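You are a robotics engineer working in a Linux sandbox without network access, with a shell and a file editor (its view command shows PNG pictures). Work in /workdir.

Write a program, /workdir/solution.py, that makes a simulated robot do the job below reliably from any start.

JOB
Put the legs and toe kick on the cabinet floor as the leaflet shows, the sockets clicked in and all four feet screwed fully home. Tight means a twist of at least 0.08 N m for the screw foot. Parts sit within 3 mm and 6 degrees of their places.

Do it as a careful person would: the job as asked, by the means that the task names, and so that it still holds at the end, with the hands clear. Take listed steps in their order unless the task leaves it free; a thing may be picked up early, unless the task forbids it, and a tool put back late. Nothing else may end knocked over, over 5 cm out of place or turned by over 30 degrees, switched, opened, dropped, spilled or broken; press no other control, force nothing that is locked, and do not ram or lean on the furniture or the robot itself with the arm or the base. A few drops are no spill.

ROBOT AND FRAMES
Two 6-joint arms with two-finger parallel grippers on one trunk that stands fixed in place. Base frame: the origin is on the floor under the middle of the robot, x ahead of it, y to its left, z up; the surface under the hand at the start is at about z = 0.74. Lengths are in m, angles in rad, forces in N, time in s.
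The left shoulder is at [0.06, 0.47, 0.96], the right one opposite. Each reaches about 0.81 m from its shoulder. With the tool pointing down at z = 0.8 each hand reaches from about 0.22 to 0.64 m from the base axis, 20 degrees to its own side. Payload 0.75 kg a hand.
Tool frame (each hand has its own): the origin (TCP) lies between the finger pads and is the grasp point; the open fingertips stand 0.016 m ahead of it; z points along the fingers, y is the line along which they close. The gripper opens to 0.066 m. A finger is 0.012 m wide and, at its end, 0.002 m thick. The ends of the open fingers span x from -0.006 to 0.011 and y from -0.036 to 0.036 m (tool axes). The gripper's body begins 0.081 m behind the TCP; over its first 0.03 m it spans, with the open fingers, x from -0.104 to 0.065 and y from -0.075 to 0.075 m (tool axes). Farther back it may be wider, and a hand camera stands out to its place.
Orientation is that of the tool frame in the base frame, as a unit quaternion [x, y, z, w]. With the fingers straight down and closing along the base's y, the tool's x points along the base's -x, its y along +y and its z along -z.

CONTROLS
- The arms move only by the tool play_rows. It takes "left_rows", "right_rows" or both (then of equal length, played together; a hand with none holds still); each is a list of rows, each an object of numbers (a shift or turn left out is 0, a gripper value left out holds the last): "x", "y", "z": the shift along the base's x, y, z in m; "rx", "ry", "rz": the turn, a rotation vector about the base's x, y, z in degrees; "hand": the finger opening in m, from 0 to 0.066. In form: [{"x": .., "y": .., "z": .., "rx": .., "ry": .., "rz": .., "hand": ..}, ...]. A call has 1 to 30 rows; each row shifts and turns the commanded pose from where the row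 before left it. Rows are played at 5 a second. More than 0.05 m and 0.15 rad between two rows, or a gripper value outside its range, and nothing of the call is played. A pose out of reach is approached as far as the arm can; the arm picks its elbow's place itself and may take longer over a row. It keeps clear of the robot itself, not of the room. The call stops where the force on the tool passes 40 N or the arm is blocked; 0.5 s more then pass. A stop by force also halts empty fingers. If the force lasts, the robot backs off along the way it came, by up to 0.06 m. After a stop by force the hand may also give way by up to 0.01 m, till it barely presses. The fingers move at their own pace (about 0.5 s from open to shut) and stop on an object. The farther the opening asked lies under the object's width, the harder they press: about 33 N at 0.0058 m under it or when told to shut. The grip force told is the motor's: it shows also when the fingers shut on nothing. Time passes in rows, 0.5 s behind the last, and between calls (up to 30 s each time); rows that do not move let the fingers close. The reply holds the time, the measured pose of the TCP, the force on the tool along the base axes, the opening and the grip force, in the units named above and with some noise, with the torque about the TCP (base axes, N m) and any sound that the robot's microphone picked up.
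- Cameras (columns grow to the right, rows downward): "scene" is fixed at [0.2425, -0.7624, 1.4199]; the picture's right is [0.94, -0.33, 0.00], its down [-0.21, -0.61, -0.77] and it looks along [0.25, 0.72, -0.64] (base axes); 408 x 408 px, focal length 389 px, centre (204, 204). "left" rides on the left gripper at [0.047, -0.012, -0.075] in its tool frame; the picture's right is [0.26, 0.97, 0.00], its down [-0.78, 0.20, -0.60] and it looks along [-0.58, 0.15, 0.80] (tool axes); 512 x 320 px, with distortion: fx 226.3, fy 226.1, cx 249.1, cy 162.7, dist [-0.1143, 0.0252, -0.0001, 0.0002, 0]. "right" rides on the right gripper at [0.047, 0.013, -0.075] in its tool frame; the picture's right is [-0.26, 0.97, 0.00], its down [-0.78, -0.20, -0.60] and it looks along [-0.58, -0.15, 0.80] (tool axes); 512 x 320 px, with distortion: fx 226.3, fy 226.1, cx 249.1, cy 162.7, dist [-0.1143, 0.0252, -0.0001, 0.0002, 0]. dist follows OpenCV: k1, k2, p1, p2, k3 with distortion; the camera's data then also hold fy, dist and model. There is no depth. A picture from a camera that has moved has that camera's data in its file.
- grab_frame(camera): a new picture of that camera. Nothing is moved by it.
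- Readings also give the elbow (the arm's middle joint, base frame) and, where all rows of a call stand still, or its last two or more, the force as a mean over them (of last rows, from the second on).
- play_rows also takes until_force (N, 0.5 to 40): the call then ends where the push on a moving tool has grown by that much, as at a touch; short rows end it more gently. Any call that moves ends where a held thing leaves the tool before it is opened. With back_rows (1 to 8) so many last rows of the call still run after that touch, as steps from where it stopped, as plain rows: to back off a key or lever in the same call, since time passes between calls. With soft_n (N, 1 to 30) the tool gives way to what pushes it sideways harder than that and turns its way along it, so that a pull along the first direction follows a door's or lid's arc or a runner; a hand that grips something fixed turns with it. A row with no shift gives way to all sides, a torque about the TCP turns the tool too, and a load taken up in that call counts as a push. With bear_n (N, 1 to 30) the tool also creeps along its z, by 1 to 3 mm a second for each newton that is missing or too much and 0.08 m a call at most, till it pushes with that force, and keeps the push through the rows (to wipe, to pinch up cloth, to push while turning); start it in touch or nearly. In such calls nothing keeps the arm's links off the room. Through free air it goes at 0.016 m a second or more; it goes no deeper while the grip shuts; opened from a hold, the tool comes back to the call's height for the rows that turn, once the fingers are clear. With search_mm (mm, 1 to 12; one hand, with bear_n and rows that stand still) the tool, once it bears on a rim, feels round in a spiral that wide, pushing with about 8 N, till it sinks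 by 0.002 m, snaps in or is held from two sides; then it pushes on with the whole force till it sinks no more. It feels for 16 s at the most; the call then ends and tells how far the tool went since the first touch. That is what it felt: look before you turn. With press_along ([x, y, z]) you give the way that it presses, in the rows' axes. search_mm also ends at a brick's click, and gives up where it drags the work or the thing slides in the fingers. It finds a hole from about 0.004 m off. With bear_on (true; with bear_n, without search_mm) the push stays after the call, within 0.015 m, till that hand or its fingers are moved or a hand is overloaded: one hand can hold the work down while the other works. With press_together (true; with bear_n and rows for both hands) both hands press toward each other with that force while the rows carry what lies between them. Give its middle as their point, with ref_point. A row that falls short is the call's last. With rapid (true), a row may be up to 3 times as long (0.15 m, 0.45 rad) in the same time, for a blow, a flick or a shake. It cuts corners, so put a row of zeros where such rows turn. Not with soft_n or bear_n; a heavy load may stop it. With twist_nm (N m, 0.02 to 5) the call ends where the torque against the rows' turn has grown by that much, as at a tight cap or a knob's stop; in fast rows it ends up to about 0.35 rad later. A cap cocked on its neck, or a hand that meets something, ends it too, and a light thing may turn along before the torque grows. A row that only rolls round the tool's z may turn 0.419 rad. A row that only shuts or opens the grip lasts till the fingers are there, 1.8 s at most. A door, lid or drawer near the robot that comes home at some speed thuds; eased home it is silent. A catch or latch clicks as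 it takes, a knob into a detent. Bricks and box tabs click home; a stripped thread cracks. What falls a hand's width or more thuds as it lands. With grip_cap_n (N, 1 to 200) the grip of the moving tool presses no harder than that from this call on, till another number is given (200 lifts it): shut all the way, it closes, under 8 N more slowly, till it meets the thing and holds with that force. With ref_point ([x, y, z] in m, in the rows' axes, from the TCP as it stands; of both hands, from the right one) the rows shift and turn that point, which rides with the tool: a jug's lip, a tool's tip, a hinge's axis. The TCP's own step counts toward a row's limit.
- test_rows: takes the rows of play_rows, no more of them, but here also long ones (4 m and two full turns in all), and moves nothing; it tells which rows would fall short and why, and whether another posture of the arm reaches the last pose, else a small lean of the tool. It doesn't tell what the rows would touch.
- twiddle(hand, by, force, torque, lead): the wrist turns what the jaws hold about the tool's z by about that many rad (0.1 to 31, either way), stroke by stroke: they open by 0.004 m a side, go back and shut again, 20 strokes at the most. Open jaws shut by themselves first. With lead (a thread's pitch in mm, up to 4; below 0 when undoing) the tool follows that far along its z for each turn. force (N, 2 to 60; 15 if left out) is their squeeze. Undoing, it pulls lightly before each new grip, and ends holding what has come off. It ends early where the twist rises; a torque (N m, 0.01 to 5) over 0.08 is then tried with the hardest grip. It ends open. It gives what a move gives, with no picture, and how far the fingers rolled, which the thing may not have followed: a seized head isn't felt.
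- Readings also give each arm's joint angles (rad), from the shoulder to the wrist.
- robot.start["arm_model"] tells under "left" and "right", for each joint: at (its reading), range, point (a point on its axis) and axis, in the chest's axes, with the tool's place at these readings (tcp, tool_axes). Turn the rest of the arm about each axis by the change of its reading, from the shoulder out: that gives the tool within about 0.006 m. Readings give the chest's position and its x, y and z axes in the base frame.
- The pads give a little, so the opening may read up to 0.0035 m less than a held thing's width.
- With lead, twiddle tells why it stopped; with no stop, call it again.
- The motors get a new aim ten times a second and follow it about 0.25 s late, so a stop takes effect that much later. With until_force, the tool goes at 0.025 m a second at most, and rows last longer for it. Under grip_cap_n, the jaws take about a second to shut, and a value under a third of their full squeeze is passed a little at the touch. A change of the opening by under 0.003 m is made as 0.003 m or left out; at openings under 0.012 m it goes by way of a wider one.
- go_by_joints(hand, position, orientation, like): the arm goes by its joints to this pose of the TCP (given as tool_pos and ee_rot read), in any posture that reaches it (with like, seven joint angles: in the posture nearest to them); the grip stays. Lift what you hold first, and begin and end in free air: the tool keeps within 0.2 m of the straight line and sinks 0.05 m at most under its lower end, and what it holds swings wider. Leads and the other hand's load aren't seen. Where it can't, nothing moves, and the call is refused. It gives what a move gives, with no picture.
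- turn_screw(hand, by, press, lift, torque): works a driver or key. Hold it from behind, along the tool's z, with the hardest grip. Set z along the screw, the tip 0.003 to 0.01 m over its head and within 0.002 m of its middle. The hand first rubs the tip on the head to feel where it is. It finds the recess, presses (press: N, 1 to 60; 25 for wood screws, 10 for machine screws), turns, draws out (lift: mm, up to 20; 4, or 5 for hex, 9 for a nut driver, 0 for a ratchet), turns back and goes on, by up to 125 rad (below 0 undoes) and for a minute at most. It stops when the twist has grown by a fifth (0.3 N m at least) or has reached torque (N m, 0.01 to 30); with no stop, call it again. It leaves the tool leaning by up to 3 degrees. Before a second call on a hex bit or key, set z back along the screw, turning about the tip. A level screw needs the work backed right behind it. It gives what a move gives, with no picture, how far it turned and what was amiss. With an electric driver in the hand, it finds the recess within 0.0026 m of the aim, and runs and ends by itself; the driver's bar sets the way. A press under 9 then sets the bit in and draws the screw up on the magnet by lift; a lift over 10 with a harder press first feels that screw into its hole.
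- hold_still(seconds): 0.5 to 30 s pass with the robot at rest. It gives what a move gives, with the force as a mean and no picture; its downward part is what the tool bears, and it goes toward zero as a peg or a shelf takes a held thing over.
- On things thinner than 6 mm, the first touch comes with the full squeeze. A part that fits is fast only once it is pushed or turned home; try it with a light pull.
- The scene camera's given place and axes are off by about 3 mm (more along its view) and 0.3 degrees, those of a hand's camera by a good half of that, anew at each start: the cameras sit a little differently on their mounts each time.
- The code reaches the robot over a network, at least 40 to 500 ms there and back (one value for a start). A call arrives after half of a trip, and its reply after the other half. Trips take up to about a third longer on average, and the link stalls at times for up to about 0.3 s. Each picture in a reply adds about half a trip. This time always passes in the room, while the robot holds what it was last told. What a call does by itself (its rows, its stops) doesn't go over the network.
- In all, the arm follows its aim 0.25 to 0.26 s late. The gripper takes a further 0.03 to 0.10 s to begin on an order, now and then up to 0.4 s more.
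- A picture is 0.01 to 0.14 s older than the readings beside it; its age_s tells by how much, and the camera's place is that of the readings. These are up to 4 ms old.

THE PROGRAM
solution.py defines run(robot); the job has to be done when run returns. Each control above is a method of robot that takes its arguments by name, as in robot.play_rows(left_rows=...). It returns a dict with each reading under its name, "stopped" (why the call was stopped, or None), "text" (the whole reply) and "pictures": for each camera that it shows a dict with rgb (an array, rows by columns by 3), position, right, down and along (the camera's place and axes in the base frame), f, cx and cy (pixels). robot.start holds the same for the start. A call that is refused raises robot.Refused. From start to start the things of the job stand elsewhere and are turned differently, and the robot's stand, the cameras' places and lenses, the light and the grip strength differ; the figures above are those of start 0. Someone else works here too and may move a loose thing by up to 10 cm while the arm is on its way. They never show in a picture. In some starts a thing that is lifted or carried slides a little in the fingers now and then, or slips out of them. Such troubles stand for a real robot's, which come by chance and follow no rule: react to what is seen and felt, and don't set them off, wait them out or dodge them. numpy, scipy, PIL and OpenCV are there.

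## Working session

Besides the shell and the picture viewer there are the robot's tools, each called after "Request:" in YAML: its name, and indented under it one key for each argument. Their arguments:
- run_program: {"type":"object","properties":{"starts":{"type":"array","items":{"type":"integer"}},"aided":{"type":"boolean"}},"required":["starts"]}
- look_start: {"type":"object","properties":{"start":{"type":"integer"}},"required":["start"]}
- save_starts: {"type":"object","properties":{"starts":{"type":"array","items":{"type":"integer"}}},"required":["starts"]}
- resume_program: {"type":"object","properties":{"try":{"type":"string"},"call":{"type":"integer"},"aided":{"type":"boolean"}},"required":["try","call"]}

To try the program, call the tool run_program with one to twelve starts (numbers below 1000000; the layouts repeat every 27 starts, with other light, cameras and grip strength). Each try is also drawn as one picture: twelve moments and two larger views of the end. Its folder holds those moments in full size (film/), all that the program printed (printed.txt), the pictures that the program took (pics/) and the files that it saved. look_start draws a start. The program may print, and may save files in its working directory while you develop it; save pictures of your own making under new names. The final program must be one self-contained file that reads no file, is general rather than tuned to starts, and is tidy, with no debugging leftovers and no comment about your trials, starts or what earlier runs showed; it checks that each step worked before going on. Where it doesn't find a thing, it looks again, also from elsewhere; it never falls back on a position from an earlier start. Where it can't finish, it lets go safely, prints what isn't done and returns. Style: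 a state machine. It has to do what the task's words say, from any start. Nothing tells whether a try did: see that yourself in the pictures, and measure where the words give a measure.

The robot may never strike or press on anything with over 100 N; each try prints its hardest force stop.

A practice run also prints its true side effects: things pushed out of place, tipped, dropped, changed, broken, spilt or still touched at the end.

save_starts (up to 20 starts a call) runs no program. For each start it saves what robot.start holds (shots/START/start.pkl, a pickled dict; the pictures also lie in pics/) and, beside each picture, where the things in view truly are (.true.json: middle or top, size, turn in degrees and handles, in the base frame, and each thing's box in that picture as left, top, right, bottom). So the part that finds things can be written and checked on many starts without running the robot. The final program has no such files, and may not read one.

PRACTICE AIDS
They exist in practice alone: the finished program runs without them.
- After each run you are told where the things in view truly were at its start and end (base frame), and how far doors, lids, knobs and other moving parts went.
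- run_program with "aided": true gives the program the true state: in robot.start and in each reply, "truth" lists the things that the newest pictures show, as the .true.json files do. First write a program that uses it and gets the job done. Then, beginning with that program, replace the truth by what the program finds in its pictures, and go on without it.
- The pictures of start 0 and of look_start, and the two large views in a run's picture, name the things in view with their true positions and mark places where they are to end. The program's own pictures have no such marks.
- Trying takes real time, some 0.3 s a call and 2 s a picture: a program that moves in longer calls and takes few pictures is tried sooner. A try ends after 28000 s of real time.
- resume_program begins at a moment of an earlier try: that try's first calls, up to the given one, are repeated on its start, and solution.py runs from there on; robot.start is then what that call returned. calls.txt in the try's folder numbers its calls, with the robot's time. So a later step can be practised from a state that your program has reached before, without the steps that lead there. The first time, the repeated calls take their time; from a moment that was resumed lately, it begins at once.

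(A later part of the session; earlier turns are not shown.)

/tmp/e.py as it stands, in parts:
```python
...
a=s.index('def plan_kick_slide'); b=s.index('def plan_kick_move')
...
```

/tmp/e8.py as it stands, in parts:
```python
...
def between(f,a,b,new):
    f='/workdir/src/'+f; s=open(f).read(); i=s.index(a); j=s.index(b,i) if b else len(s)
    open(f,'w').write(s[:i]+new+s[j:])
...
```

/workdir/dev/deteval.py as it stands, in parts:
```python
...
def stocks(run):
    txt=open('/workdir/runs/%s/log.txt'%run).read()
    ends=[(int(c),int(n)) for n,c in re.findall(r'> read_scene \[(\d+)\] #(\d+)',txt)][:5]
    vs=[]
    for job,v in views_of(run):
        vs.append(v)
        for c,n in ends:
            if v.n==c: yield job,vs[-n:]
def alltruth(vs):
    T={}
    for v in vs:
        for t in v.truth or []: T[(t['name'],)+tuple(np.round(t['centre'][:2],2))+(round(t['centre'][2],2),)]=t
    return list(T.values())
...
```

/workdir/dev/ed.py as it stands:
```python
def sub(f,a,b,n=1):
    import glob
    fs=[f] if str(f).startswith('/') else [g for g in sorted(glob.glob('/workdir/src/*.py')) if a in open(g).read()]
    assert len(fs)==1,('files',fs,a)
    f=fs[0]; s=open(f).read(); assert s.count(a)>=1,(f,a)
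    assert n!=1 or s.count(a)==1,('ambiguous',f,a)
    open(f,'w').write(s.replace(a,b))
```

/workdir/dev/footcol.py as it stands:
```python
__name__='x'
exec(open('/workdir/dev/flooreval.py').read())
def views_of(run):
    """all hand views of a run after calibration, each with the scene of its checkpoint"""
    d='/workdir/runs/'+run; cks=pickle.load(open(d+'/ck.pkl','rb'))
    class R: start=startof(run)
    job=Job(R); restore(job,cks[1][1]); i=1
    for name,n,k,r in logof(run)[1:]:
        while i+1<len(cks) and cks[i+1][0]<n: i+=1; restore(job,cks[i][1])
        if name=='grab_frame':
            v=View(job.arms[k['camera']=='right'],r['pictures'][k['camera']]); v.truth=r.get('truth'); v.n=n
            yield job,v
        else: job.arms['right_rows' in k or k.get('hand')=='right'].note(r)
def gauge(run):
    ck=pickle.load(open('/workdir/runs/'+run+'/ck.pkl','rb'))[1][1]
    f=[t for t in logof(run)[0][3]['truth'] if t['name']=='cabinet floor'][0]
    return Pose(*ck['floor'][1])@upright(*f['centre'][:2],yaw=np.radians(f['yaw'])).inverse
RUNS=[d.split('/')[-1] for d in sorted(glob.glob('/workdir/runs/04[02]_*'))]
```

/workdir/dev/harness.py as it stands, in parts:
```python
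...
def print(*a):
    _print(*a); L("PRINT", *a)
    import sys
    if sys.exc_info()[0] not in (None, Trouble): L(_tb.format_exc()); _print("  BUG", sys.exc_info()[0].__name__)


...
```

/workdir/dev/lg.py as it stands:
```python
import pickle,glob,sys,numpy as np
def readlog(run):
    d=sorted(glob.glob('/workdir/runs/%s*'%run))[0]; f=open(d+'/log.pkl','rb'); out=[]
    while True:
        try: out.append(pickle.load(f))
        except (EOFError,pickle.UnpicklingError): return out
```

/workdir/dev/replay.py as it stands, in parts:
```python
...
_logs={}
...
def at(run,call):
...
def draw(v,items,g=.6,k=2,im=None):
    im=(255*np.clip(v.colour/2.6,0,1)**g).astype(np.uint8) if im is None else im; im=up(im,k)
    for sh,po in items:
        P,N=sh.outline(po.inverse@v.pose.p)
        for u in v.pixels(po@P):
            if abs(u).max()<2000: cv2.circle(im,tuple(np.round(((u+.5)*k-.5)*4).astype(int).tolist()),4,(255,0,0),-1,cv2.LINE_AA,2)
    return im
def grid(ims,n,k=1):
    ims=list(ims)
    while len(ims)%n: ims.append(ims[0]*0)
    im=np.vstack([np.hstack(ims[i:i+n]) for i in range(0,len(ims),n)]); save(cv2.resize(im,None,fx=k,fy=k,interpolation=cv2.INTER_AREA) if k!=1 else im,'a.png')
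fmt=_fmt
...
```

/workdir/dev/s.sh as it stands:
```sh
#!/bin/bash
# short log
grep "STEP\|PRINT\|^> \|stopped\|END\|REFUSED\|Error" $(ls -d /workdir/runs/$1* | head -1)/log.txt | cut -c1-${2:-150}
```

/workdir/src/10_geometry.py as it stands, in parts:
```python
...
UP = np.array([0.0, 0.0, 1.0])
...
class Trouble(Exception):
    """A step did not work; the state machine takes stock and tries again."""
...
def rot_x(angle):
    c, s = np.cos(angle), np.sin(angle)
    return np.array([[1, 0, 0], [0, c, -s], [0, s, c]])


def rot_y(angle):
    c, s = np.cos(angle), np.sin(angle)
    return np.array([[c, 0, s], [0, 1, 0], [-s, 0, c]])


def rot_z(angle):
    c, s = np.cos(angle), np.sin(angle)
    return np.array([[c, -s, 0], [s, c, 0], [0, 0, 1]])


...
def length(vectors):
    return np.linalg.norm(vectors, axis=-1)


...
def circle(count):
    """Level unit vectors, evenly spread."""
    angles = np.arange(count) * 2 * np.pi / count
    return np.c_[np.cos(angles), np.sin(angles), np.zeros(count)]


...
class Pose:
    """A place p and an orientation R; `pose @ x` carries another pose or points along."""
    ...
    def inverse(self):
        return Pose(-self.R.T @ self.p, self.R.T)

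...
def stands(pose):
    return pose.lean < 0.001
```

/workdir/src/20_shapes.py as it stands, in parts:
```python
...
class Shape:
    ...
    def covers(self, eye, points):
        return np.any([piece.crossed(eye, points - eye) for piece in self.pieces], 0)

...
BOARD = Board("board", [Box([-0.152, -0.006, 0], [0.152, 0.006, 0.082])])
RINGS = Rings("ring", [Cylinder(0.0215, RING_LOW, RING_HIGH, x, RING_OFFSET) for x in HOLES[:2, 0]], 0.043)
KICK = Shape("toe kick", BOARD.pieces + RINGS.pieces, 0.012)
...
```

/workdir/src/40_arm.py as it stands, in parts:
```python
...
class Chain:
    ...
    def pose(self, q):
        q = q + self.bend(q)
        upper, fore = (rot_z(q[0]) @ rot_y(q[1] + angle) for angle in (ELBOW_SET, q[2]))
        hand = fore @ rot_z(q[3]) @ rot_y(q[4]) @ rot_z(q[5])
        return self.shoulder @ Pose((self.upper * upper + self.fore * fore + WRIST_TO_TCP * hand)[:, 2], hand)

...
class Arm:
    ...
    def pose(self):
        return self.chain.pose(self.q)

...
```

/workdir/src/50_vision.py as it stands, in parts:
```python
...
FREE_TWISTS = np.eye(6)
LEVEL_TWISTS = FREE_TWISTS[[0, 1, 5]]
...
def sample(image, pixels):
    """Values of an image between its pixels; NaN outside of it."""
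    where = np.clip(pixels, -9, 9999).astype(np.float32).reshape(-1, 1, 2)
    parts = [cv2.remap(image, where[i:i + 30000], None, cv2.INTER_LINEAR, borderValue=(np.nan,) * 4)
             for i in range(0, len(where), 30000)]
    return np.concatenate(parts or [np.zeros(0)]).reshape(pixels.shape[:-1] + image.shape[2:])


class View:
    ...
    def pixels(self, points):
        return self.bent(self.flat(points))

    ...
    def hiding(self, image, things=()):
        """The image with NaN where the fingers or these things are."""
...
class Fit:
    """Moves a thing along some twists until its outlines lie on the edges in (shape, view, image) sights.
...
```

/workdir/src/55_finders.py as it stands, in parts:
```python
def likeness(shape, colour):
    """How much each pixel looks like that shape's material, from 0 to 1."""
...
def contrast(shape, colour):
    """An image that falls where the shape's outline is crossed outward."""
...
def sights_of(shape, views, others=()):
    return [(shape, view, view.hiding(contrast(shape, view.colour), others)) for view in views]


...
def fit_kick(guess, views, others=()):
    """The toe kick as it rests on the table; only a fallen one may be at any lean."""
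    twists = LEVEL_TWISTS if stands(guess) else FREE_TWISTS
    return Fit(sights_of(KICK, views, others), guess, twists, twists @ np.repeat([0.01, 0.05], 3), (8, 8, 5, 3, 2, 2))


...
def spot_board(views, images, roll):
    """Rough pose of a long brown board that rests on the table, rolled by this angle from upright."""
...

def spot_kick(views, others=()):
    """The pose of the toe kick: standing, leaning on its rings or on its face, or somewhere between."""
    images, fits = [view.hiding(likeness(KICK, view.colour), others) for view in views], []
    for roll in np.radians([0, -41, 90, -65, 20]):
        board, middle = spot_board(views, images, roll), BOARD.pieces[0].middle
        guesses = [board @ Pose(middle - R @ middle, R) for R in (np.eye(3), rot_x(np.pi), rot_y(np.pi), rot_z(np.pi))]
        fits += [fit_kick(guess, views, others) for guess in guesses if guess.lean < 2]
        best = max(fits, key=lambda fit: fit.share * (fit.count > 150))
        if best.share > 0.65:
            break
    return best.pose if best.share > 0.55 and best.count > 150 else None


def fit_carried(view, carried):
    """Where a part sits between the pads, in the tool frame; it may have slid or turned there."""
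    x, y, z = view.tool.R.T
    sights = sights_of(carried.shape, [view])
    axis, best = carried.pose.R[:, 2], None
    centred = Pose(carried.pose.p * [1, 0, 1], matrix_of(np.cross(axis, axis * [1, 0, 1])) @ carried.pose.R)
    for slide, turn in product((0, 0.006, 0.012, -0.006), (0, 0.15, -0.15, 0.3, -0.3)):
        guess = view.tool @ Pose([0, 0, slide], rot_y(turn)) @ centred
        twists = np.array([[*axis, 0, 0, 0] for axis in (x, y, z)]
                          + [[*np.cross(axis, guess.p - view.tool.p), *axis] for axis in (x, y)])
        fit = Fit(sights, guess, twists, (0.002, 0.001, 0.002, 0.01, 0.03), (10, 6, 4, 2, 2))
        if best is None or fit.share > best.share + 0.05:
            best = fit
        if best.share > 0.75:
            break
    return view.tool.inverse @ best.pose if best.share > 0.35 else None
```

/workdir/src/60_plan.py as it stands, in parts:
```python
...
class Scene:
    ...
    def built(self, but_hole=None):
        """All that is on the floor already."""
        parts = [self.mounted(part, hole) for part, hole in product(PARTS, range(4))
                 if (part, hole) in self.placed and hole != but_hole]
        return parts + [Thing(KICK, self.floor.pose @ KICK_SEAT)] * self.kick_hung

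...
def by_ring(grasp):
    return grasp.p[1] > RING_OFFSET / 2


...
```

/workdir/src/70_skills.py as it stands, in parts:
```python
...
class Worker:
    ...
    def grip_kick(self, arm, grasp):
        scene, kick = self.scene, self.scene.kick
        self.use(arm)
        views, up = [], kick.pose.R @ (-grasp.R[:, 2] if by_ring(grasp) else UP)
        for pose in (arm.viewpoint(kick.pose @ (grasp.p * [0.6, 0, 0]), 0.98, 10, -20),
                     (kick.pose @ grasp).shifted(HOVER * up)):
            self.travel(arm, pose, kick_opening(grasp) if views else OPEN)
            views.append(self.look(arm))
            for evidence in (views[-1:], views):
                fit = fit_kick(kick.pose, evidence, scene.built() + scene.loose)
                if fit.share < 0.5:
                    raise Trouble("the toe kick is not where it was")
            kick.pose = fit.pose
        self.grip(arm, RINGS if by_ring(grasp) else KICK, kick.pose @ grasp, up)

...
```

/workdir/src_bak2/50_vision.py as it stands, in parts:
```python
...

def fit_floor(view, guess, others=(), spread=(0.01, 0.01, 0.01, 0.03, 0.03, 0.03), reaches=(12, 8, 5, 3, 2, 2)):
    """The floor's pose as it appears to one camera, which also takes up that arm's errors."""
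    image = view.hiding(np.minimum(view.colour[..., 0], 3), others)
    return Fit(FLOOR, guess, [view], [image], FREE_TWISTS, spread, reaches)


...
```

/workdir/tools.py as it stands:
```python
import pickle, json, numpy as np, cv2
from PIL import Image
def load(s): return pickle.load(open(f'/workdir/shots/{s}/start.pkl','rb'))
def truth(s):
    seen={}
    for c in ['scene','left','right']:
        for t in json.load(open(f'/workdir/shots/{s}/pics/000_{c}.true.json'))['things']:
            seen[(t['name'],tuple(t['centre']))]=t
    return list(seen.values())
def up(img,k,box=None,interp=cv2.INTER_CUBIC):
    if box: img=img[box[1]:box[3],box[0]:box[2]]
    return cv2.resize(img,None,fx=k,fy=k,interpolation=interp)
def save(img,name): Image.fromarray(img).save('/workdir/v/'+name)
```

```bash
cd /workdir && cat dev/track.py | head -20; python dev/track.py 044_start48 "toe kick" 280 345 | cut -c1-150 | uniq -f1 | head -20;  python dev/track.py 044_start51 "toe kick" 400 450 | cut -c1-150 | uniq -f1| head; dev/s.sh 044_start51 | sed -n '/not reach/,/STEP KICK/p' | head -20; for s in 28 29 38 43 44 48 51 53; do echo $s $(grep "STEP KICK\|^> .*kick" runs/044_start$s/log.txt | awk '{if($1=="STEP")printf "%s ",$4; else printf "%s ",$2}'); done
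```

```text
"""track.py RUN name from to: true pose of a thing by call"""
import sys; sys.path[:0]=['/workdir/dev','/workdir']
from lg import *
import numpy as np
last=None
for name,n,k,r in readlog(sys.argv[1]):
    if int(sys.argv[3])<=n<=int(sys.argv[4]) and r.get('truth'):
        c=[(t['centre'],t['yaw'],t.get('tilt'),t['size']) for t in r['truth'] if sys.argv[2] in t['name']]
        d=[x for x in c if last is None or x not in last]
        if d: print(n,*d)
        last=c
280 ([0.611, -0.042, 0.781], 93.0, 0, [0.304, 0.064, 0.082])
400 ([0.628, -0.278, 0.781], -90.0, 0, [0.304, 0.064, 0.082])
425 ([0.575, -0.303, 0.758], -83.0, 41, [0.304, 0.064, 0.082])
PRINT LEGS: the left arm does not reach a pose
STEP RECOVER call 336 t737 cpu17
> take_stock #340
STEP LEGS call 370 t840 cpu20
> pick L leg@<[696.7  38.7 739.6] y0.0 l0.0> <[686.9  45.3 822.1] y145.8 l65.0> #370
> set_down L <[370.9  72.5 840.5] y-140.7 l65.0> <[380.  80. 758.] y0.0 l0.0> #385
STEP LEGS call 394 t908 cpu21
> pick L leg@<[380.  80. 758.] y0.0 l0.0> <[380.  80. 828.] y84.3 l0.0> #394
> insert L 0 #402
STEP KICK call 421 t957 cpu21
28 370 pick_kick
29 376 slide_kick 387 pick_kick
38 342 pick_kick
43 359 pick_kick
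44 442 pick_kick
48 297 315 slide_kick 354 slide_kick 373 pick_kick
51 slide_kick 421 pick_kick 490 pick_kick
53 356 slide_kick 370 pick_kick
```

```bash
cd /workdir && cat dev/replay.py; grep "fit_kick#3[5-7]" runs/044_start48/log.txt | tail -8; grep -h -A6 "^> slide_kick\|^> pick_kick" runs/04[024]_start*/log.txt | grep "=fit_kick" | awk '{print $(NF-2)}' | sort | uniq -c | head -20
```

```text
"""helpers: job,view = at(RUN, call) rebuilds the scene of the last checkpoint before a call and the view taken at that call"""
import sys,glob,pickle,os,numpy as np,cv2
sys.path[:0]=['/workdir/dev','/workdir']
from lg import readlog
from tools import *
np.set_printoptions(precision=1,suppress=True,linewidth=190)
exec(compile(''.join(open(f).read()+'\n' for f in sorted(glob.glob('/workdir/src/*.py'))),'src','exec'))
_h=open('/workdir/dev/harness.py').read()
exec(_h[_h.index('_SH = '):_h.index('_LOG =')]); exec(_h[_h.index('def _P('):_h.index('def _traced')])
_logs={}
def logof(run):
    if run not in _logs: _logs[run]=readlog(run)
    return _logs[run]
def startof(run):
    s=dict(logof(run)[0][3])
    if len(s.get('pictures',{}))<3: s['pictures']=load(int(sorted(glob.glob('/workdir/runs/%s*'%run))[0].split('start')[-1]))['pictures']
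    return s
def at(run,call):
    d=sorted(glob.glob('/workdir/runs/%s*'%run))[0]; n0,ck=[c for c in pickle.load(open(d+'/ck.pkl','rb')) if c[0]<call][-1]
    class R: start=startof(run)
    job=Job(R); restore(job,ck); view=None
    for name,n,k,r in logof(run)[1:]:
        if n<=n0 or n>call: continue
        if name=='grab_frame':
            if k['camera']!='scene':
                view=View(job.arms[k['camera']=='right'],r['pictures'][k['camera']]); view.truth=r.get('truth'); view.n=n
        else:
            job.arms['right_rows' in k or k.get('hand')=='right'].note(r)
    return job,view
def draw(v,items,g=.6,k=2,im=None):
    im=(255*np.clip(v.colour/2.6,0,1)**g).astype(np.uint8) if im is None else im; im=up(im,k)
    for sh,po in items:
        P,N=sh.outline(po.inverse@v.pose.p)
        for u in v.pixels(po@P):
            if abs(u).max()<2000: cv2.circle(im,tuple(np.round(((u+.5)*k-.5)*4).astype(int).tolist()),4,(255,0,0),-1,cv2.LINE_AA,2)
    return im
def grid(ims,n,k=1):
    ims=list(ims)
    while len(ims)%n: ims.append(ims[0]*0)
    im=np.vstack([np.hstack(ims[i:i+n]) for i in range(0,len(ims),n)]); save(cv2.resize(im,None,fx=k,fy=k,interpolation=cv2.INTER_AREA) if k!=1 else im,'a.png')
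fmt=_fmt
def stock(run,call):
    """job and the views of the take_stock that begins at that call (first round)"""
    cs=[n for name,n,k,r in logof(run)[1:] if name=='grab_frame' and n>call][:12]
    job,_=at(run,cs[0]); vs=[]
    for c in cs:
        _,v=at(run,c); v.arm=job.arms[v.arm.name=='right']; vs.append(v)
    return job,vs
  =fit_kick#359 <[636.1 -34.6 740. ] y95.2 l0.0> share 0.72 n 114
  =fit_kick#359 <[636.1 -34.6 740. ] y95.2 l0.0> share 0.72 n 114
  =fit_kick#362 <[634.5 -34.1 740. ] y93.4 l0.0> share 0.85 n 186
  =fit_kick#362 <[635.9 -34.4 740. ] y94.3 l0.0> share 0.51 n 193
  =fit_kick#376 <[ 624.4 -246.9  740. ] y94.4 l0.0> share 0.98 n 180
  =fit_kick#376 <[ 624.4 -246.9  740. ] y94.4 l0.0> share 0.98 n 180
  =fit_kick#379 <[ 625.  -247.6  740. ] y94.3 l0.0> share 0.82 n 162
  =fit_kick#379 <[ 624.9 -247.2  740. ] y94.3 l0.0> share 0.88 n 338
      1 0.32
      1 0.51
      2 0.57
      1 0.70
      4 0.71
      2 0.72
      1 0.73
      3 0.75
      2 0.78
      1 0.79
      1 0.80
      2 0.81
      5 0.82
      2 0.83
      2 0.84
      7 0.85
      9 0.86
      6 0.87
      3 0.88
      3 0.89
```

```bash
cd /workdir && cat > /tmp/a.py <<'E'
exec(open('/workdir/dev/replay.py').read())
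ims=[]
for c in (317,320):
    job,v=at('044_start48',c); sc=job.scene
    print(fmt(sc.kick.pose))
    g=sc.kick.pose if c==317 else f0
    f=fit_kick(g,[v],sc.built()+sc.loose); print(fmt(f)); f0=f.pose
    ims.append(draw(v,[(KICK,f.pose)]))
    for reaches in ((16,12,8,5,3,2),(12,8,5,3,2,2)):
      for gg in (g,sc.kick.pose):
        f=Fit(sights_of(KICK,[v],sc.built()+sc.loose),gg,LEVEL_TWISTS,(.01,.01,.05),reaches); print('  ',reaches,fmt(f))
grid(ims,1)
E
python /tmp/a.py
```

```text
<[635.1 -36.  740. ] y93.4 l0.0>
<[636.4 -34.2 740. ] y95.6 l0.0> share 0.75 n 117
   (16, 12, 8, 5, 3, 2) <[636.4 -34.2 740. ] y95.5 l0.0> share 0.74 n 115
   (16, 12, 8, 5, 3, 2) <[636.4 -34.2 740. ] y95.5 l0.0> share 0.74 n 115
   (12, 8, 5, 3, 2, 2) <[636.4 -34.2 740. ] y95.6 l0.0> share 0.74 n 115
   (12, 8, 5, 3, 2, 2) <[636.4 -34.2 740. ] y95.6 l0.0> share 0.74 n 115
<[635.1 -36.  740. ] y93.4 l0.0>
<[638.5 -30.4 740. ] y95.4 l0.0> share 0.51 n 108
   (16, 12, 8, 5, 3, 2) <[633.9 -23.3 740. ] y93.4 l0.0> share 0.73 n 154
   (16, 12, 8, 5, 3, 2) <[634.5 -34.2 740. ] y93.4 l0.0> share 0.86 n 186
   (12, 8, 5, 3, 2, 2) <[634.5 -34.2 740. ] y93.4 l0.0> share 0.88 n 190
   (12, 8, 5, 3, 2, 2) <[634.5 -34.2 740. ] y93.4 l0.0> share 0.87 n 189
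```

View /workdir/v/a.png

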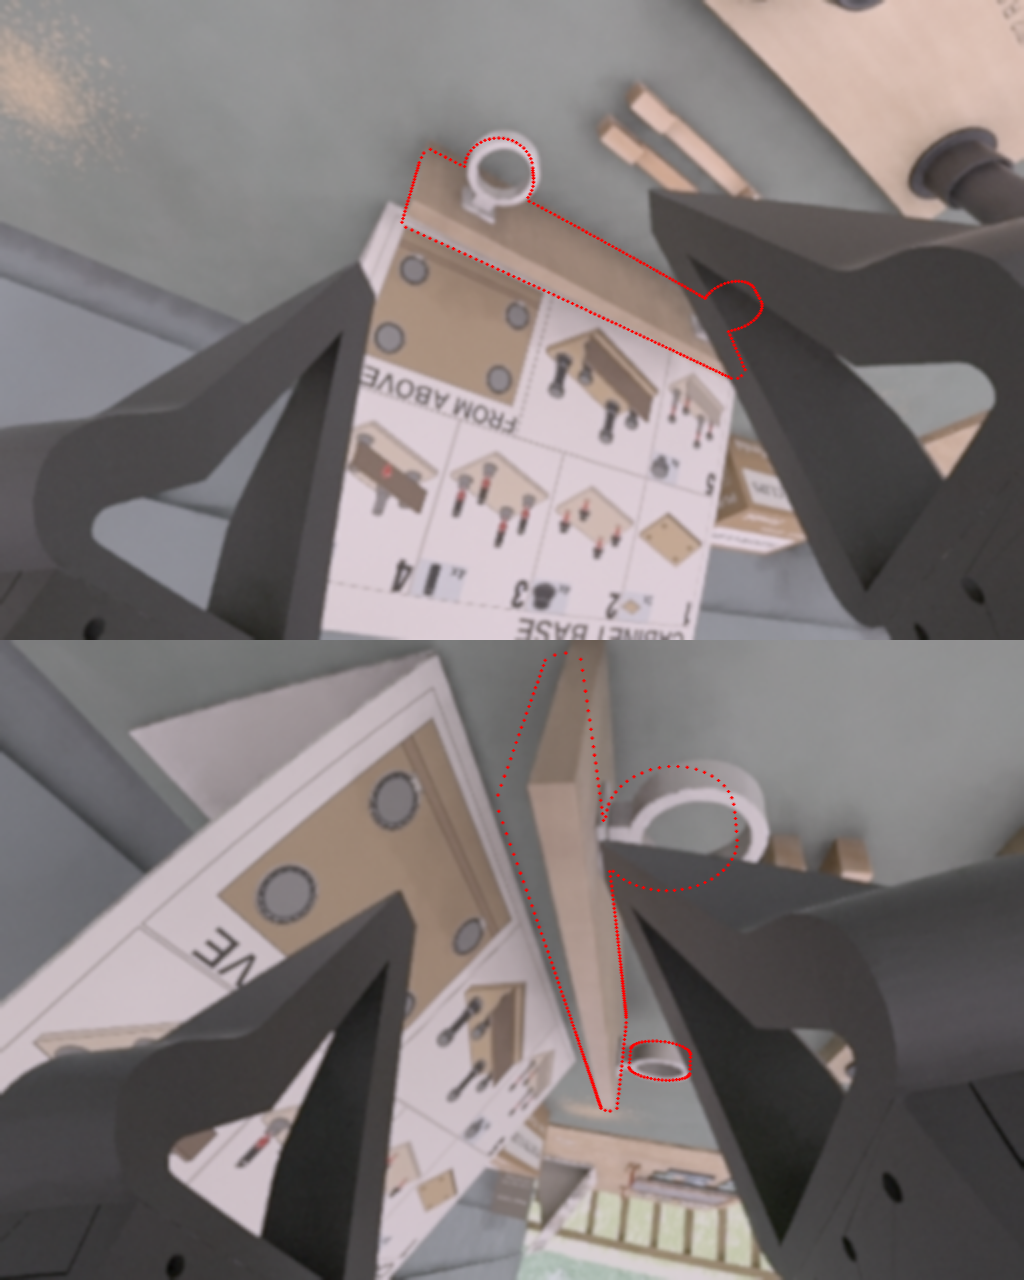

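```bash
cd /workdir && cat > /tmp/a.py <<'E'
exec(open('/workdir/dev/replay.py').read())
import re
for d in sorted(glob.glob('/workdir/runs/04[0234]_start*')):
    run=os.path.basename(d); txt=open(d+'/log.txt').read()
    for m in re.finditer(r'^> (slide|pick)_kick.*\n((?:  .*\n)+)',txt,re.M):
        cs=sorted({int(c) for c in re.findall(r'=fit_kick#(\d+)',m.group(2))})
        if len(cs)!=2: continue
        try:
            job,v0=at(run,cs[0]); _,v1=at(run,cs[1])
        except Exception as e: print(run,'err',e); continue
        sc=job.scene; o=sc.built()+sc.loose; g=sc.kick.pose
        if not stands(g): continue
        f0=fit_kick(g,[v0],o); f1=fit_kick(f0.pose,[v1],o); fj=fit_kick(f1.pose,[v0,v1],o)
        F=lambda gg,v:Fit(sights_of(KICK,[v],o),gg,LEVEL_TWISTS,(.01,.01,.05),(12,8,5,3,2,2))
        fn=max((F(gg,v1) for gg in (g,f0.pose)),key=lambda f:f.count)
        d=lambda a,b:(a.inverse@b).p[:2]*1e3
        print(run[2:].replace('_start','_'),m.group(1)[0],'%.2f %.2f %.2f new %.2f'%(f0.share,f1.share,fj.share,fn.share),'g-f0',d(g,f0.pose),'f0-new',d(f0.pose,fn.pose),'j-new',d(fj.pose,fn.pose))
    _logs.clear()
E
python /tmp/a.py
```

```text
2_16 p 0.84 0.82 0.83 new 0.83 g-f0 [ 0.2 -0.4] f0-new [-0.4  0.2] j-new [-0.3 -0. ]
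2_16 p 0.86 0.90 0.85 new 0.89 g-f0 [-0.8 10.4] f0-new [ 4.7 -1. ] j-new [ 4.6 -0.2]
2_18 p 0.96 0.92 0.93 new 0.92 g-f0 [-0.3 -0.1] f0-new [ 0.2 -0.5] j-new [ 0.1 -0.1]
2_18 p 0.88 0.93 0.91 new 0.93 g-f0 [1.2 1.8] f0-new [-0.6  0.3] j-new [-0.2  0. ]
2_19 p 0.87 0.88 0.85 new 0.87 g-f0 [-0.2  0.2] f0-new [ 0.  -0.3] j-new [0.1 0. ]
2_19 p 0.91 0.94 0.88 new 0.94 g-f0 [-1.4  6.6] f0-new [ 0.5 -1. ] j-new [ 0.3 -0.2]
2_20 p 0.86 0.88 0.86 new 0.88 g-f0 [ 0.5 -0.5] f0-new [-0.4  0.2] j-new [-0.4  0. ]
2_20 p 0.94 0.80 0.93 new 0.80 g-f0 [-0.9  7.1] f0-new [6.2 0.2] j-new [5.9 0. ]
2_21 s 0.86 0.76 0.80 new 0.76 g-f0 [-10.4  -1.2] f0-new [-1.8  0.2] j-new [-1.7  0. ]
2_21 p 0.95 0.91 0.92 new 0.92 g-f0 [1.9 1.3] f0-new [ 1.3 -0.2] j-new [ 1. -0.]
2_22 p 0.83 0.82 0.79 new 0.83 g-f0 [ 0.4 -0.1] f0-new [-1.6 -0.2] j-new [-1.4  0. ]
2_22 p 0.93 0.94 0.93 new 0.93 g-f0 [-1.3  7. ] f0-new [0.4 0.6] j-new [0.2 0.1]
2_23 p 0.90 0.83 0.84 new 0.83 g-f0 [0.7 0.4] f0-new [ 0.5 -0.5] j-new [ 0.4 -0.1]
2_23 p 0.95 0.91 0.94 new 0.91 g-f0 [1.9 7. ] f0-new [-0.3 -0.2] j-new [-0.2 -0.1]
2_25 p 0.85 0.79 0.69 new 0.79 g-f0 [-0.5  0.6] f0-new [ 1.1 -1.5] j-new [ 0.9 -0.2]
2_25 p 0.84 0.87 0.77 new 0.88 g-f0 [-0.2  0.1] f0-new [ 1.6 -0.7] j-new [ 1.6 -0.1]
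2_25 p 0.95 0.95 0.90 new 0.95 g-f0 [0.2 8.5] f0-new [-0.2 -0.8] j-new [-0.  -0.4]
2_27 s 0.93 0.86 0.82 new 0.85 g-f0 [ 0.3 -0.2] f0-new [1.5 0.5] j-new [0.8 0.1]
2_27 p 0.98 0.87 0.93 new 0.87 g-f0 [ 0.  -0.1] f0-new [0.2 0.1] j-new [0.1 0.1]
2_27 p 0.58 0.94 0.93 new 0.95 g-f0 [-1.4 -4.8] f0-new [-1.9 -2.5] j-new [-1.1  0. ]
2_31 p 0.96 0.91 0.96 new 0.93 g-f0 [0.5 0.2] f0-new [-0.8  0.4] j-new [-0.7  0.2]
2_31 p 0.94 0.89 0.88 new 0.88 g-f0 [-0.4 -2.4] f0-new [-1.3  0.3] j-new [-1.2  0.1]
2_32 s 0.85 0.83 0.83 new 0.84 g-f0 [0.8 0.3] f0-new [0.3 0.7] j-new [0.1 0.4]
2_32 p 0.94 0.93 0.94 new 0.94 g-f0 [0.3 5.8] f0-new [0.1 0.3] j-new [0.1 0. ]
2_42 s 0.79 0.95 0.85 new 0.94 g-f0 [-1.   0.8] f0-new [0.1 0.3] j-new [0.  0.2]
2_42 p 0.95 0.95 0.91 new 0.95 g-f0 [-2.2  4.2] f0-new [-1.4 -0.1] j-new [-1.  -0.1]
2_42 p 0.96 0.92 0.92 new 0.91 g-f0 [-0.1  9.1] f0-new [-0.7 -0.8] j-new [-0.6 -0.2]
4_28 p 0.92 0.80 0.88 new 0.80 g-f0 [-0.4  0. ] f0-new [-0.3 -0.4] j-new [-0.3 -0.1]
4_29 s 0.71 0.90 0.89 new 0.90 g-f0 [ 0.4 -0.5] f0-new [-0.8  0.5] j-new [-0.1 -0. ]
4_29 p 0.87 0.81 0.84 new 0.81 g-f0 [-3.8  1.8] f0-new [-0.4 -0.2] j-new [-0.4 -0. ]
4_38 p 0.88 0.83 0.84 new 0.85 g-f0 [0.3 0.4] f0-new [-0.6 -0.4] j-new [-0.4 -0. ]
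4_43 p 0.85 0.85 0.75 new 0.82 g-f0 [-0.6  0.3] f0-new [ 0.2 -0.8] j-new [ 0.1 -0.2]
4_44 p 0.71 0.73 0.76 new 0.73 g-f0 [-0.4 -0.2] f0-new [0.9 1.4] j-new [0.6 0.6]
4_48 s 0.75 0.51 0.38 new 0.88 g-f0 [ 1.7 -1.5] f0-new [0.2 2. ] j-new [-0.8  4.4]
4_48 s 0.72 0.85 0.86 new 0.86 g-f0 [ 0.3 -1.1] f0-new [0.6 1.6] j-new [0.4 0.1]
4_48 p 0.98 0.82 0.89 new 0.82 g-f0 [-1.2  1.5] f0-new [-0.7 -0.6] j-new [-0.3 -0.1]
4_51 s 0.89 0.87 0.87 new 0.87 g-f0 [-0.4 -0.1] f0-new [-0.3 -0.4] j-new [-0.2 -0. ]
4_51 p 0.93 0.32 0.54 new 0.33 g-f0 [-0.2 -0.4] f0-new [-5.1  2.6] j-new [-5.7  3.8]
4_53 s 0.94 0.70 0.82 new 0.72 g-f0 [ 0.  -1.4] f0-new [ 1.1 -0.4] j-new [ 0.8 -0.1]
4_53 p 0.90 0.83 0.84 new 0.83 g-f0 [-1.3 -2. ] f0-new [-1.3  0. ] j-new [-1.1  0. ]
```

```bash
cd /workdir && python - <<'E'
exec(open('/workdir/dev/ed.py').read())
sub(0,'''        views, up = [], kick.pose.R @ (-grasp.R[:, 2] if by_ring(grasp) else UP)
''','''        up, others = kick.pose.R @ (-grasp.R[:, 2] if by_ring(grasp) else UP), scene.built() + scene.loose
        views, guesses = [], [kick.pose]
''')
sub(0,'''            for evidence in (views[-1:], views):
                fit = fit_kick(kick.pose, evidence, scene.built() + scene.loose)
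                if fit.share < 0.5:
                    raise Trouble("the toe kick is not where it was")
            kick.pose = fit.pose
''','''            fit = max((fit_kick(guess, views[-1:], others) for guess in guesses), key=lambda fit: fit.count)
            if fit.share < 0.5:
                raise Trouble("the toe kick is not where it was")
            lengthwise = (fit.pose.inverse @ fit_kick(fit.pose, views, others).pose.p)[0]
            kick.pose = fit.pose @ Pose([lengthwise, 0, 0])
            guesses.append(kick.pose)
''')
sub(0,'(8, 8, 5, 3, 2, 2))','(12, 8, 5, 3, 2, 2))')
E
cat dev/kickeval.py; timeout 550 python dev/kickeval.py '04[24]_start*' 2>&1 | tail -40
```

```text
exec(open('/workdir/dev/deteval.py').read())
import time
_Fit=Fit; log=[]
class Fit(_Fit):
    def __init__(s,*a): super().__init__(*a); log.append(s)
runs=[d.split('/')[-1] for a in sys.argv[1:] for d in sorted(glob.glob('/workdir/runs/'+a))]
for run in runs:
    G=gauge(run); seen=0
    for job,vs in stocks(run):
        sc=job.scene; T=[t for t in alltruth(vs) if t['name']=='toe kick']
        if vs[-1].n<100: sc.placed=set()
        if sc.kick_hung or not T: continue
        t=T[-1]
        if seen and t['tilt']<3: continue
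        seen+=1
        if seen>3: break
        log.clear(); t0=time.time(); p=spot_kick(vs,sc.built())
        err=p and (p@[0,.026,.041]-G@np.array(t['centre']))*1e3
        print(run,vs[-1].n,len(vs),'true',t['centre'],t['yaw'],t['tilt'],'got',p and '%.0f %.0f'%(np.degrees(p.yaw),np.degrees(p.lean)),err,'|',*['%.2f/%d'%(f.share,f.count) for f in log],'%.1fs'%(time.time()-t0),flush=True)
    _logs.clear()
042_start16 76 28 true [0.621, -0.08, 0.781] -90.0 0 got -90 0 [-0.2  0.3  0. ] | 0.62/2131 0.73/2381 2.1s
042_start18 76 28 true [0.662, 0.181, 0.781] -107.0 0 got -107 0 [-1.2  1.3  0. ] | 0.72/2126 0.87/2553 2.0s
042_start19 76 28 true [0.621, -0.08, 0.781] -90.0 0 got -90 0 [0.  1.6 0. ] | 0.58/1851 0.72/2201 2.0s
042_start20 76 28 true [0.621, -0.08, 0.781] -90.0 0 got -90 0 [-0.7  0.2  0. ] | 0.61/2074 0.73/2370 2.0s
042_start21 76 28 true [0.611, -0.042, 0.781] 93.0 0 got 93 0 [0.4 0.2 0. ] | 0.87/2326 0.78/1988 2.0s
042_start21 365 12 true [0.524, 0.31, 0.758] 90.0 41 got 90 40 [ 1.9 -0.3 -1.7] | 0.60/508 0.57/493 0.84/1191 0.74/1102 3.2s
042_start21 396 22 true [0.524, 0.31, 0.758] 90.0 41 got 90 40 [ 1.7 -0.6 -1.2] | 0.29/213 0.26/229 0.82/2440 0.69/2156 3.6s
042_start22 76 28 true [0.621, -0.08, 0.781] -90.0 0 got -90 0 [-0.8 -1.6  0. ] | 0.63/2082 0.74/2378 1.9s
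042_start23 76 28 true [0.621, 0.02, 0.781] -90.0 0 got -90 0 [-0.6  1.5  0. ] | 0.63/2072 0.75/2384 2.0s
042_start25 76 28 true [0.621, -0.03, 0.781] -90.0 0 got -90 0 [-0.  -1.7  0. ] | 0.61/2023 0.69/2194 2.0s
042_start27 75 28 true [0.617, 0.027, 0.781] 88.0 0 got 87 0 [-0.2 -0.1  0. ] | 0.88/2509 0.73/2015 2.0s
042_start31 76 28 true [0.629, -0.038, 0.781] 92.0 0 got 92 0 [-0.5  1.5  0. ] | 0.86/2301 0.73/1939 2.1s
042_start32 77 28 true [0.621, 0.02, 0.781] -90.0 0 got -90 0 [ 0.  -0.4  0. ] | 0.63/2088 0.74/2369 2.0s
042_start42 76 28 true [0.671, -0.08, 0.781] -90.0 0 got -90 0 [-0.8 -0.2  0. ] | 0.63/1953 0.74/2246 2.0s
044_start28 76 28 true [0.621, 0.02, 0.781] -90.0 0 got -90 0 [-0.5 -2.2  0. ] | 0.64/2019 0.76/2347 1.9s
044_start29 76 28 true [0.671, -0.13, 0.781] -90.0 0 got -90 0 [-0.3  1.4  0. ] | 0.65/2105 0.76/2468 1.9s
044_start38 76 26 true [0.621, -0.08, 0.781] -90.0 0 got -90 0 [-0.9 -2.   0. ] | 0.62/1905 0.79/2329 2.0s
044_start43 76 28 true [0.621, -0.08, 0.781] -90.0 0 got -89 0 [-0.5  0.3  0. ] | 0.58/1940 0.71/2286 2.0s
044_start44 77 28 true [0.716, -0.093, 0.781] -83.0 0 got -83 0 [-0.8  0.3  0. ] | 0.67/1929 0.75/2219 2.0s
044_start48 76 28 true [0.611, -0.042, 0.781] 93.0 0 got 93 0 [0.2 0.5 0. ] | 0.88/2369 0.79/2030 2.0s
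044_start51 77 28 true [0.621, -0.03, 0.781] -90.0 0 got -90 0 [0.2 1.4 0. ] | 0.63/1996 0.74/2302 1.9s
044_start51 459 12 true [0.575, -0.303, 0.758] -83.0 41 got 97 40 [-37.6  -2.4  32.4] | 0.58/500 0.56/508 0.76/915 0.82/976 3.1s
044_start51 490 22 true [0.575, -0.303, 0.758] -83.0 41 got 97 39 [-37.9  -2.7  33.2] | 0.29/809 0.26/761 0.74/1795 0.80/1855 3.7s
044_start53 76 28 true [0.639, 0.01, 0.781] 87.0 0 got 87 0 [-1.   0.1  0. ] | 0.87/2185 0.74/1852 2.0s
```

```bash
cd /workdir && cat > /tmp/a.py <<'E'
exec(open('/workdir/dev/deteval.py').read())
_fk=fit_kick; log=[]
def fit_kick(*a):
    f=_fk(*a); log.append(f); return f
for run in ['040_start1','042_start21','044_start51','044_start44','042_start25','042_start18']:
    G=gauge(run); seen=0
    for job,vs in stocks(run):
        sc=job.scene; T=[t for t in alltruth(vs) if t['name']=='toe kick']
        if vs[-1].n<100: sc.placed=set()
        if sc.kick_hung or not T: continue
        t=T[-1]; seen+=1
        if seen>3: break
        log.clear(); p=spot_kick(vs,sc.built())
        print(run,vs[-1].n,len(vs),t['yaw'],t['tilt'])
        for f in log:
            err=length(f.pose@[0,.026,.041]-G@np.array(t['centre']))*1e3
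            r=Fit(sights_of(RINGS,vs,sc.built()),f.pose,FREE_TWISTS[:3],[1e-5]*3,(2,))
            vals=[]
            for v in vs:
                eye=f.pose.inverse@v.pose.p; pts=np.vstack([c.middle+circle(12)*.0195+z*UP for c in RINGS.pieces for z in(-.005,0,.005)])
                pts=pts[(pts[:,1]>.02)&((eye[1]>0)|~BOARD.covers(eye,pts))]
                vals+=list(sample(v.hiding(contrast(RINGS,v.colour),sc.built()),v.pixels(f.pose@pts)))
            print('    err %3.0f  %.2f/%d  rings %.2f/%d  white %.2f'%(err,f.share,f.count,r.share,r.count,np.nanmean(vals)))
    _logs.clear()
E
python /tmp/a.py 2>&1 | tail -70
```

```text
040_start1 76 28 -90.0 0
    err  53  0.63/1947  rings 0.09/97  white 0.31
    err   2  0.75/2266  rings 0.74/430  white 0.80
040_start1 445 12 -88.0 41
    err  43  0.27/385  rings 0.05/23  white 0.18
    err  28  0.25/352  rings 0.19/69  white 0.69
    err   3  0.88/993  rings 0.68/79  white 0.56
    err  51  0.79/897  rings 0.06/30  white 0.08
040_start1 476 22 -88.0 41
    err  42  0.28/807  rings 0.05/45  white 0.13
    err  27  0.28/847  rings 0.14/114  white 0.61
    err   3  0.87/2111  rings 0.61/164  white 0.52
    err  52  0.79/1902  rings 0.06/61  white 0.08
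042_start21 76 28 93.0 0
    err   0  0.87/2326  rings 0.86/977  white 0.90
    err  52  0.78/1988  rings 0.25/101  white 0.41
042_start21 365 12 90.0 41
    err 367  0.60/508  rings 0.02/1  white -0.35
    err 319  0.57/493  rings 0.10/38  white 0.01
    err   3  0.84/1191  rings 0.52/163  white 0.74
    err  52  0.74/1102  rings 0.11/50  white 0.58
042_start21 396 22 90.0 41
    err 414  0.29/213  rings 0.19/16  white 0.17
    err 368  0.26/229  rings 0.07/17  white -0.14
    err   2  0.82/2440  rings 0.55/385  white 0.73
    err  52  0.69/2156  rings 0.10/96  white 0.62
044_start51 77 28 -90.0 0
    err  52  0.63/1996  rings 0.07/77  white 0.32
    err   1  0.74/2302  rings 0.72/423  white 0.76
044_start51 370 12 -90.0 0
    err  51  0.72/975  rings 0.06/29  white 0.53
    err   2  0.90/1209  rings 0.71/234  white 0.80
044_start51 459 12 -83.0 41
    err 958  0.58/500  rings 0.07/5  white -0.24
    err 906  0.56/508  rings 0.07/25  white -0.06
    err   7  0.76/915  rings 0.19/35  white 0.35
    err  50  0.82/976  rings 0.03/14  white 0.18
044_start44 77 28 -83.0 0
    err  53  0.67/1929  rings 0.07/81  white 0.09
    err   1  0.75/2219  rings 0.57/350  white 0.75
044_start44 131 12 -83.0 0
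    err  53  0.62/585  rings 0.09/37  white 0.15
    err   1  0.76/731  rings 0.62/160  white 0.75
044_start44 293 12 -83.0 0
    err  53  0.65/610  rings 0.09/36  white 0.16
    err   1  0.79/754  rings 0.65/164  white 0.72
042_start25 76 28 -90.0 0
    err  52  0.61/2023  rings 0.11/138  white 0.19
    err   2  0.69/2194  rings 0.58/324  white 0.77
042_start25 494 12 -90.0 0
    err  52  0.58/801  rings 0.08/41  white 0.31
    err   1  0.71/924  rings 0.65/193  white 0.76
042_start18 76 28 -107.0 0
    err  54  0.72/2126  rings 0.07/81  white 0.40
    err   2  0.87/2553  rings 0.73/537  white 0.70
042_start18 111 12 -107.0 0
    err  54  0.74/1059  rings 0.06/33  white 0.46
    err   2  0.91/1309  rings 0.84/303  white 0.75
```

```bash
cd /workdir && python - <<'E'
exec(open('/workdir/dev/ed.py').read())
s=open('/workdir/src/55_finders.py').read()
a=s.index('def spot_kick('); b=s.index('def fit_carried(')
s=s[:a]+'''def spot_kick(views, others=()):
    """The pose of the toe kick: standing, leaning on its rings or on its face, or somewhere between.

    The board looks the same four ways round; the rings tell which of them it is.
    """
    images, best = [view.hiding(likeness(KICK, view.colour), others) for view in views], (0.85, None)
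    rings, middle = sights_of(RINGS, views, others), BOARD.pieces[0].middle
    for roll in np.radians([0, -41, 90, -65, 20]):
        board = spot_board(views, images, roll)
        for R in (np.eye(3), rot_x(np.pi), rot_y(np.pi), rot_z(np.pi)):
            guess = board @ Pose(middle - R @ middle, R)
            if guess.lean < 2 and (fit := fit_kick(guess, views, others)).share > 0.55 and fit.count > 150:
                score = fit.share + Fit(rings, fit.pose, FREE_TWISTS[:3], [0.002] * 3, (5, 3, 2)).share
                best = max(best, (score, fit.pose), key=lambda option: option[0])
        if best[0] > 1.2:
            break
    return best[1]


'''+s[b:]
open('/workdir/src/55_finders.py','w').write(s)
E
timeout 550 python dev/kickeval.py 040_start1 042_start21 044_start51 044_start44 042_start25 2>&1 | tail -40
```

```text
040_start1 76 28 true [0.621, 0.02, 0.781] -90.0 0 got -90 0 [-0.4 -2.4  0. ] | 0.63/1947 0.10/108 0.75/2266 0.85/490 2.2s
040_start1 445 12 true [0.577, 0.27, 0.758] -88.0 41 got -87 39 [ 1.8 -2.   0.8] | 0.27/385 0.25/352 0.88/993 0.68/79 0.79/897 0.06/28 3.5s
040_start1 476 22 true [0.577, 0.27, 0.758] -88.0 41 got -87 39 [ 1.6 -1.7  1.4] | 0.28/807 0.28/847 0.87/2111 0.63/168 0.79/1902 0.07/65 4.1s
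042_start21 76 28 true [0.611, -0.042, 0.781] 93.0 0 got 93 0 [0.4 0.2 0. ] | 0.87/2326 0.89/1009 0.78/1988 0.23/96 2.3s
042_start21 365 12 true [0.524, 0.31, 0.758] 90.0 41 got 90 40 [ 1.9 -0.3 -1.7] | 0.60/508 0.06/5 0.57/493 0.13/49 0.84/1191 0.68/212 0.74/1102 0.15/71 3.5s
042_start21 396 22 true [0.524, 0.31, 0.758] 90.0 41 got 90 40 [ 1.7 -0.6 -1.2] | 0.29/213 0.26/229 0.82/2440 0.65/449 0.69/2156 0.10/92 4.3s
044_start51 77 28 true [0.621, -0.03, 0.781] -90.0 0 got -90 0 [0.2 1.4 0. ] | 0.63/1996 0.06/73 0.74/2302 0.82/484 2.2s
044_start51 459 12 true [0.575, -0.303, 0.758] -83.0 41 got -83 31 [-0.1  3.1  6.7] | 0.58/500 0.13/11 0.56/508 0.16/58 0.76/915 0.56/105 0.82/976 0.03/16 3.3s
044_start51 490 22 true [0.575, -0.303, 0.758] -83.0 41 got -83 32 [-0.   2.9  6.6] | 0.29/809 0.26/761 0.74/1795 0.55/228 0.80/1855 0.04/36 3.9s
044_start44 77 28 true [0.716, -0.093, 0.781] -83.0 0 got -83 0 [-0.8  0.3  0. ] | 0.67/1929 0.09/101 0.75/2219 0.71/431 2.1s
042_start25 76 28 true [0.621, -0.03, 0.781] -90.0 0 got -90 0 [-0.  -1.7  0. ] | 0.61/2023 0.13/163 0.69/2194 0.81/453 2.1s
```

```bash
cd /workdir && cat > /tmp/a.py <<'E'
exec(open('/workdir/dev/deteval.py').read())
run='044_start51'; G=gauge(run)
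for job,vs in stocks(run):
    if vs[-1].n==459: break
sc=job.scene; p=spot_kick(vs,sc.built())
true=Pose(G@np.array([.575,-.303,.758]),rot_z(np.radians(-83))@rot_x(np.radians(-41)))@Pose([0,-.026,-.041])
print(fmt(p),fmt(true))
for g in (true,p):
    f=fit_kick(g,vs,sc.built()); print(fmt(f))
    f=Fit(sights_of(BOARD,vs,sc.built())+sights_of(RINGS,vs,sc.built()),g,FREE_TWISTS,np.repeat([.01,.05],3),(8,5,3,2,2)); print(' BR',fmt(f))
ims=[]
for v in vs:
    u=v.pixels(true@[0,0,.04])
    if 0<u[0]<512 and 0<u[1]<320 and v.arm.name=='right': ims.append(draw(v,[(KICK,p)],k=2))
grid(ims[:4],2,.8)
E
python /tmp/a.py 2>&1 | tail
```

```text
<[ 537.5 -306.3  743.2] y-83.4 l31.4> <[ 534.7 -309.9  744.1] y-83.0 l41.0>
<[ 537.5 -306.2  743.2] y-83.4 l31.4> share 0.76 n 918
 BR <[ 537.1 -307.6  743.1] y-83.3 l39.9> share 0.91 n 1452
<[ 537.5 -306.2  743.3] y-83.4 l31.3> share 0.76 n 917
 BR <[ 537.1 -307.6  743.1] y-83.3 l39.9> share 0.90 n 1448
```

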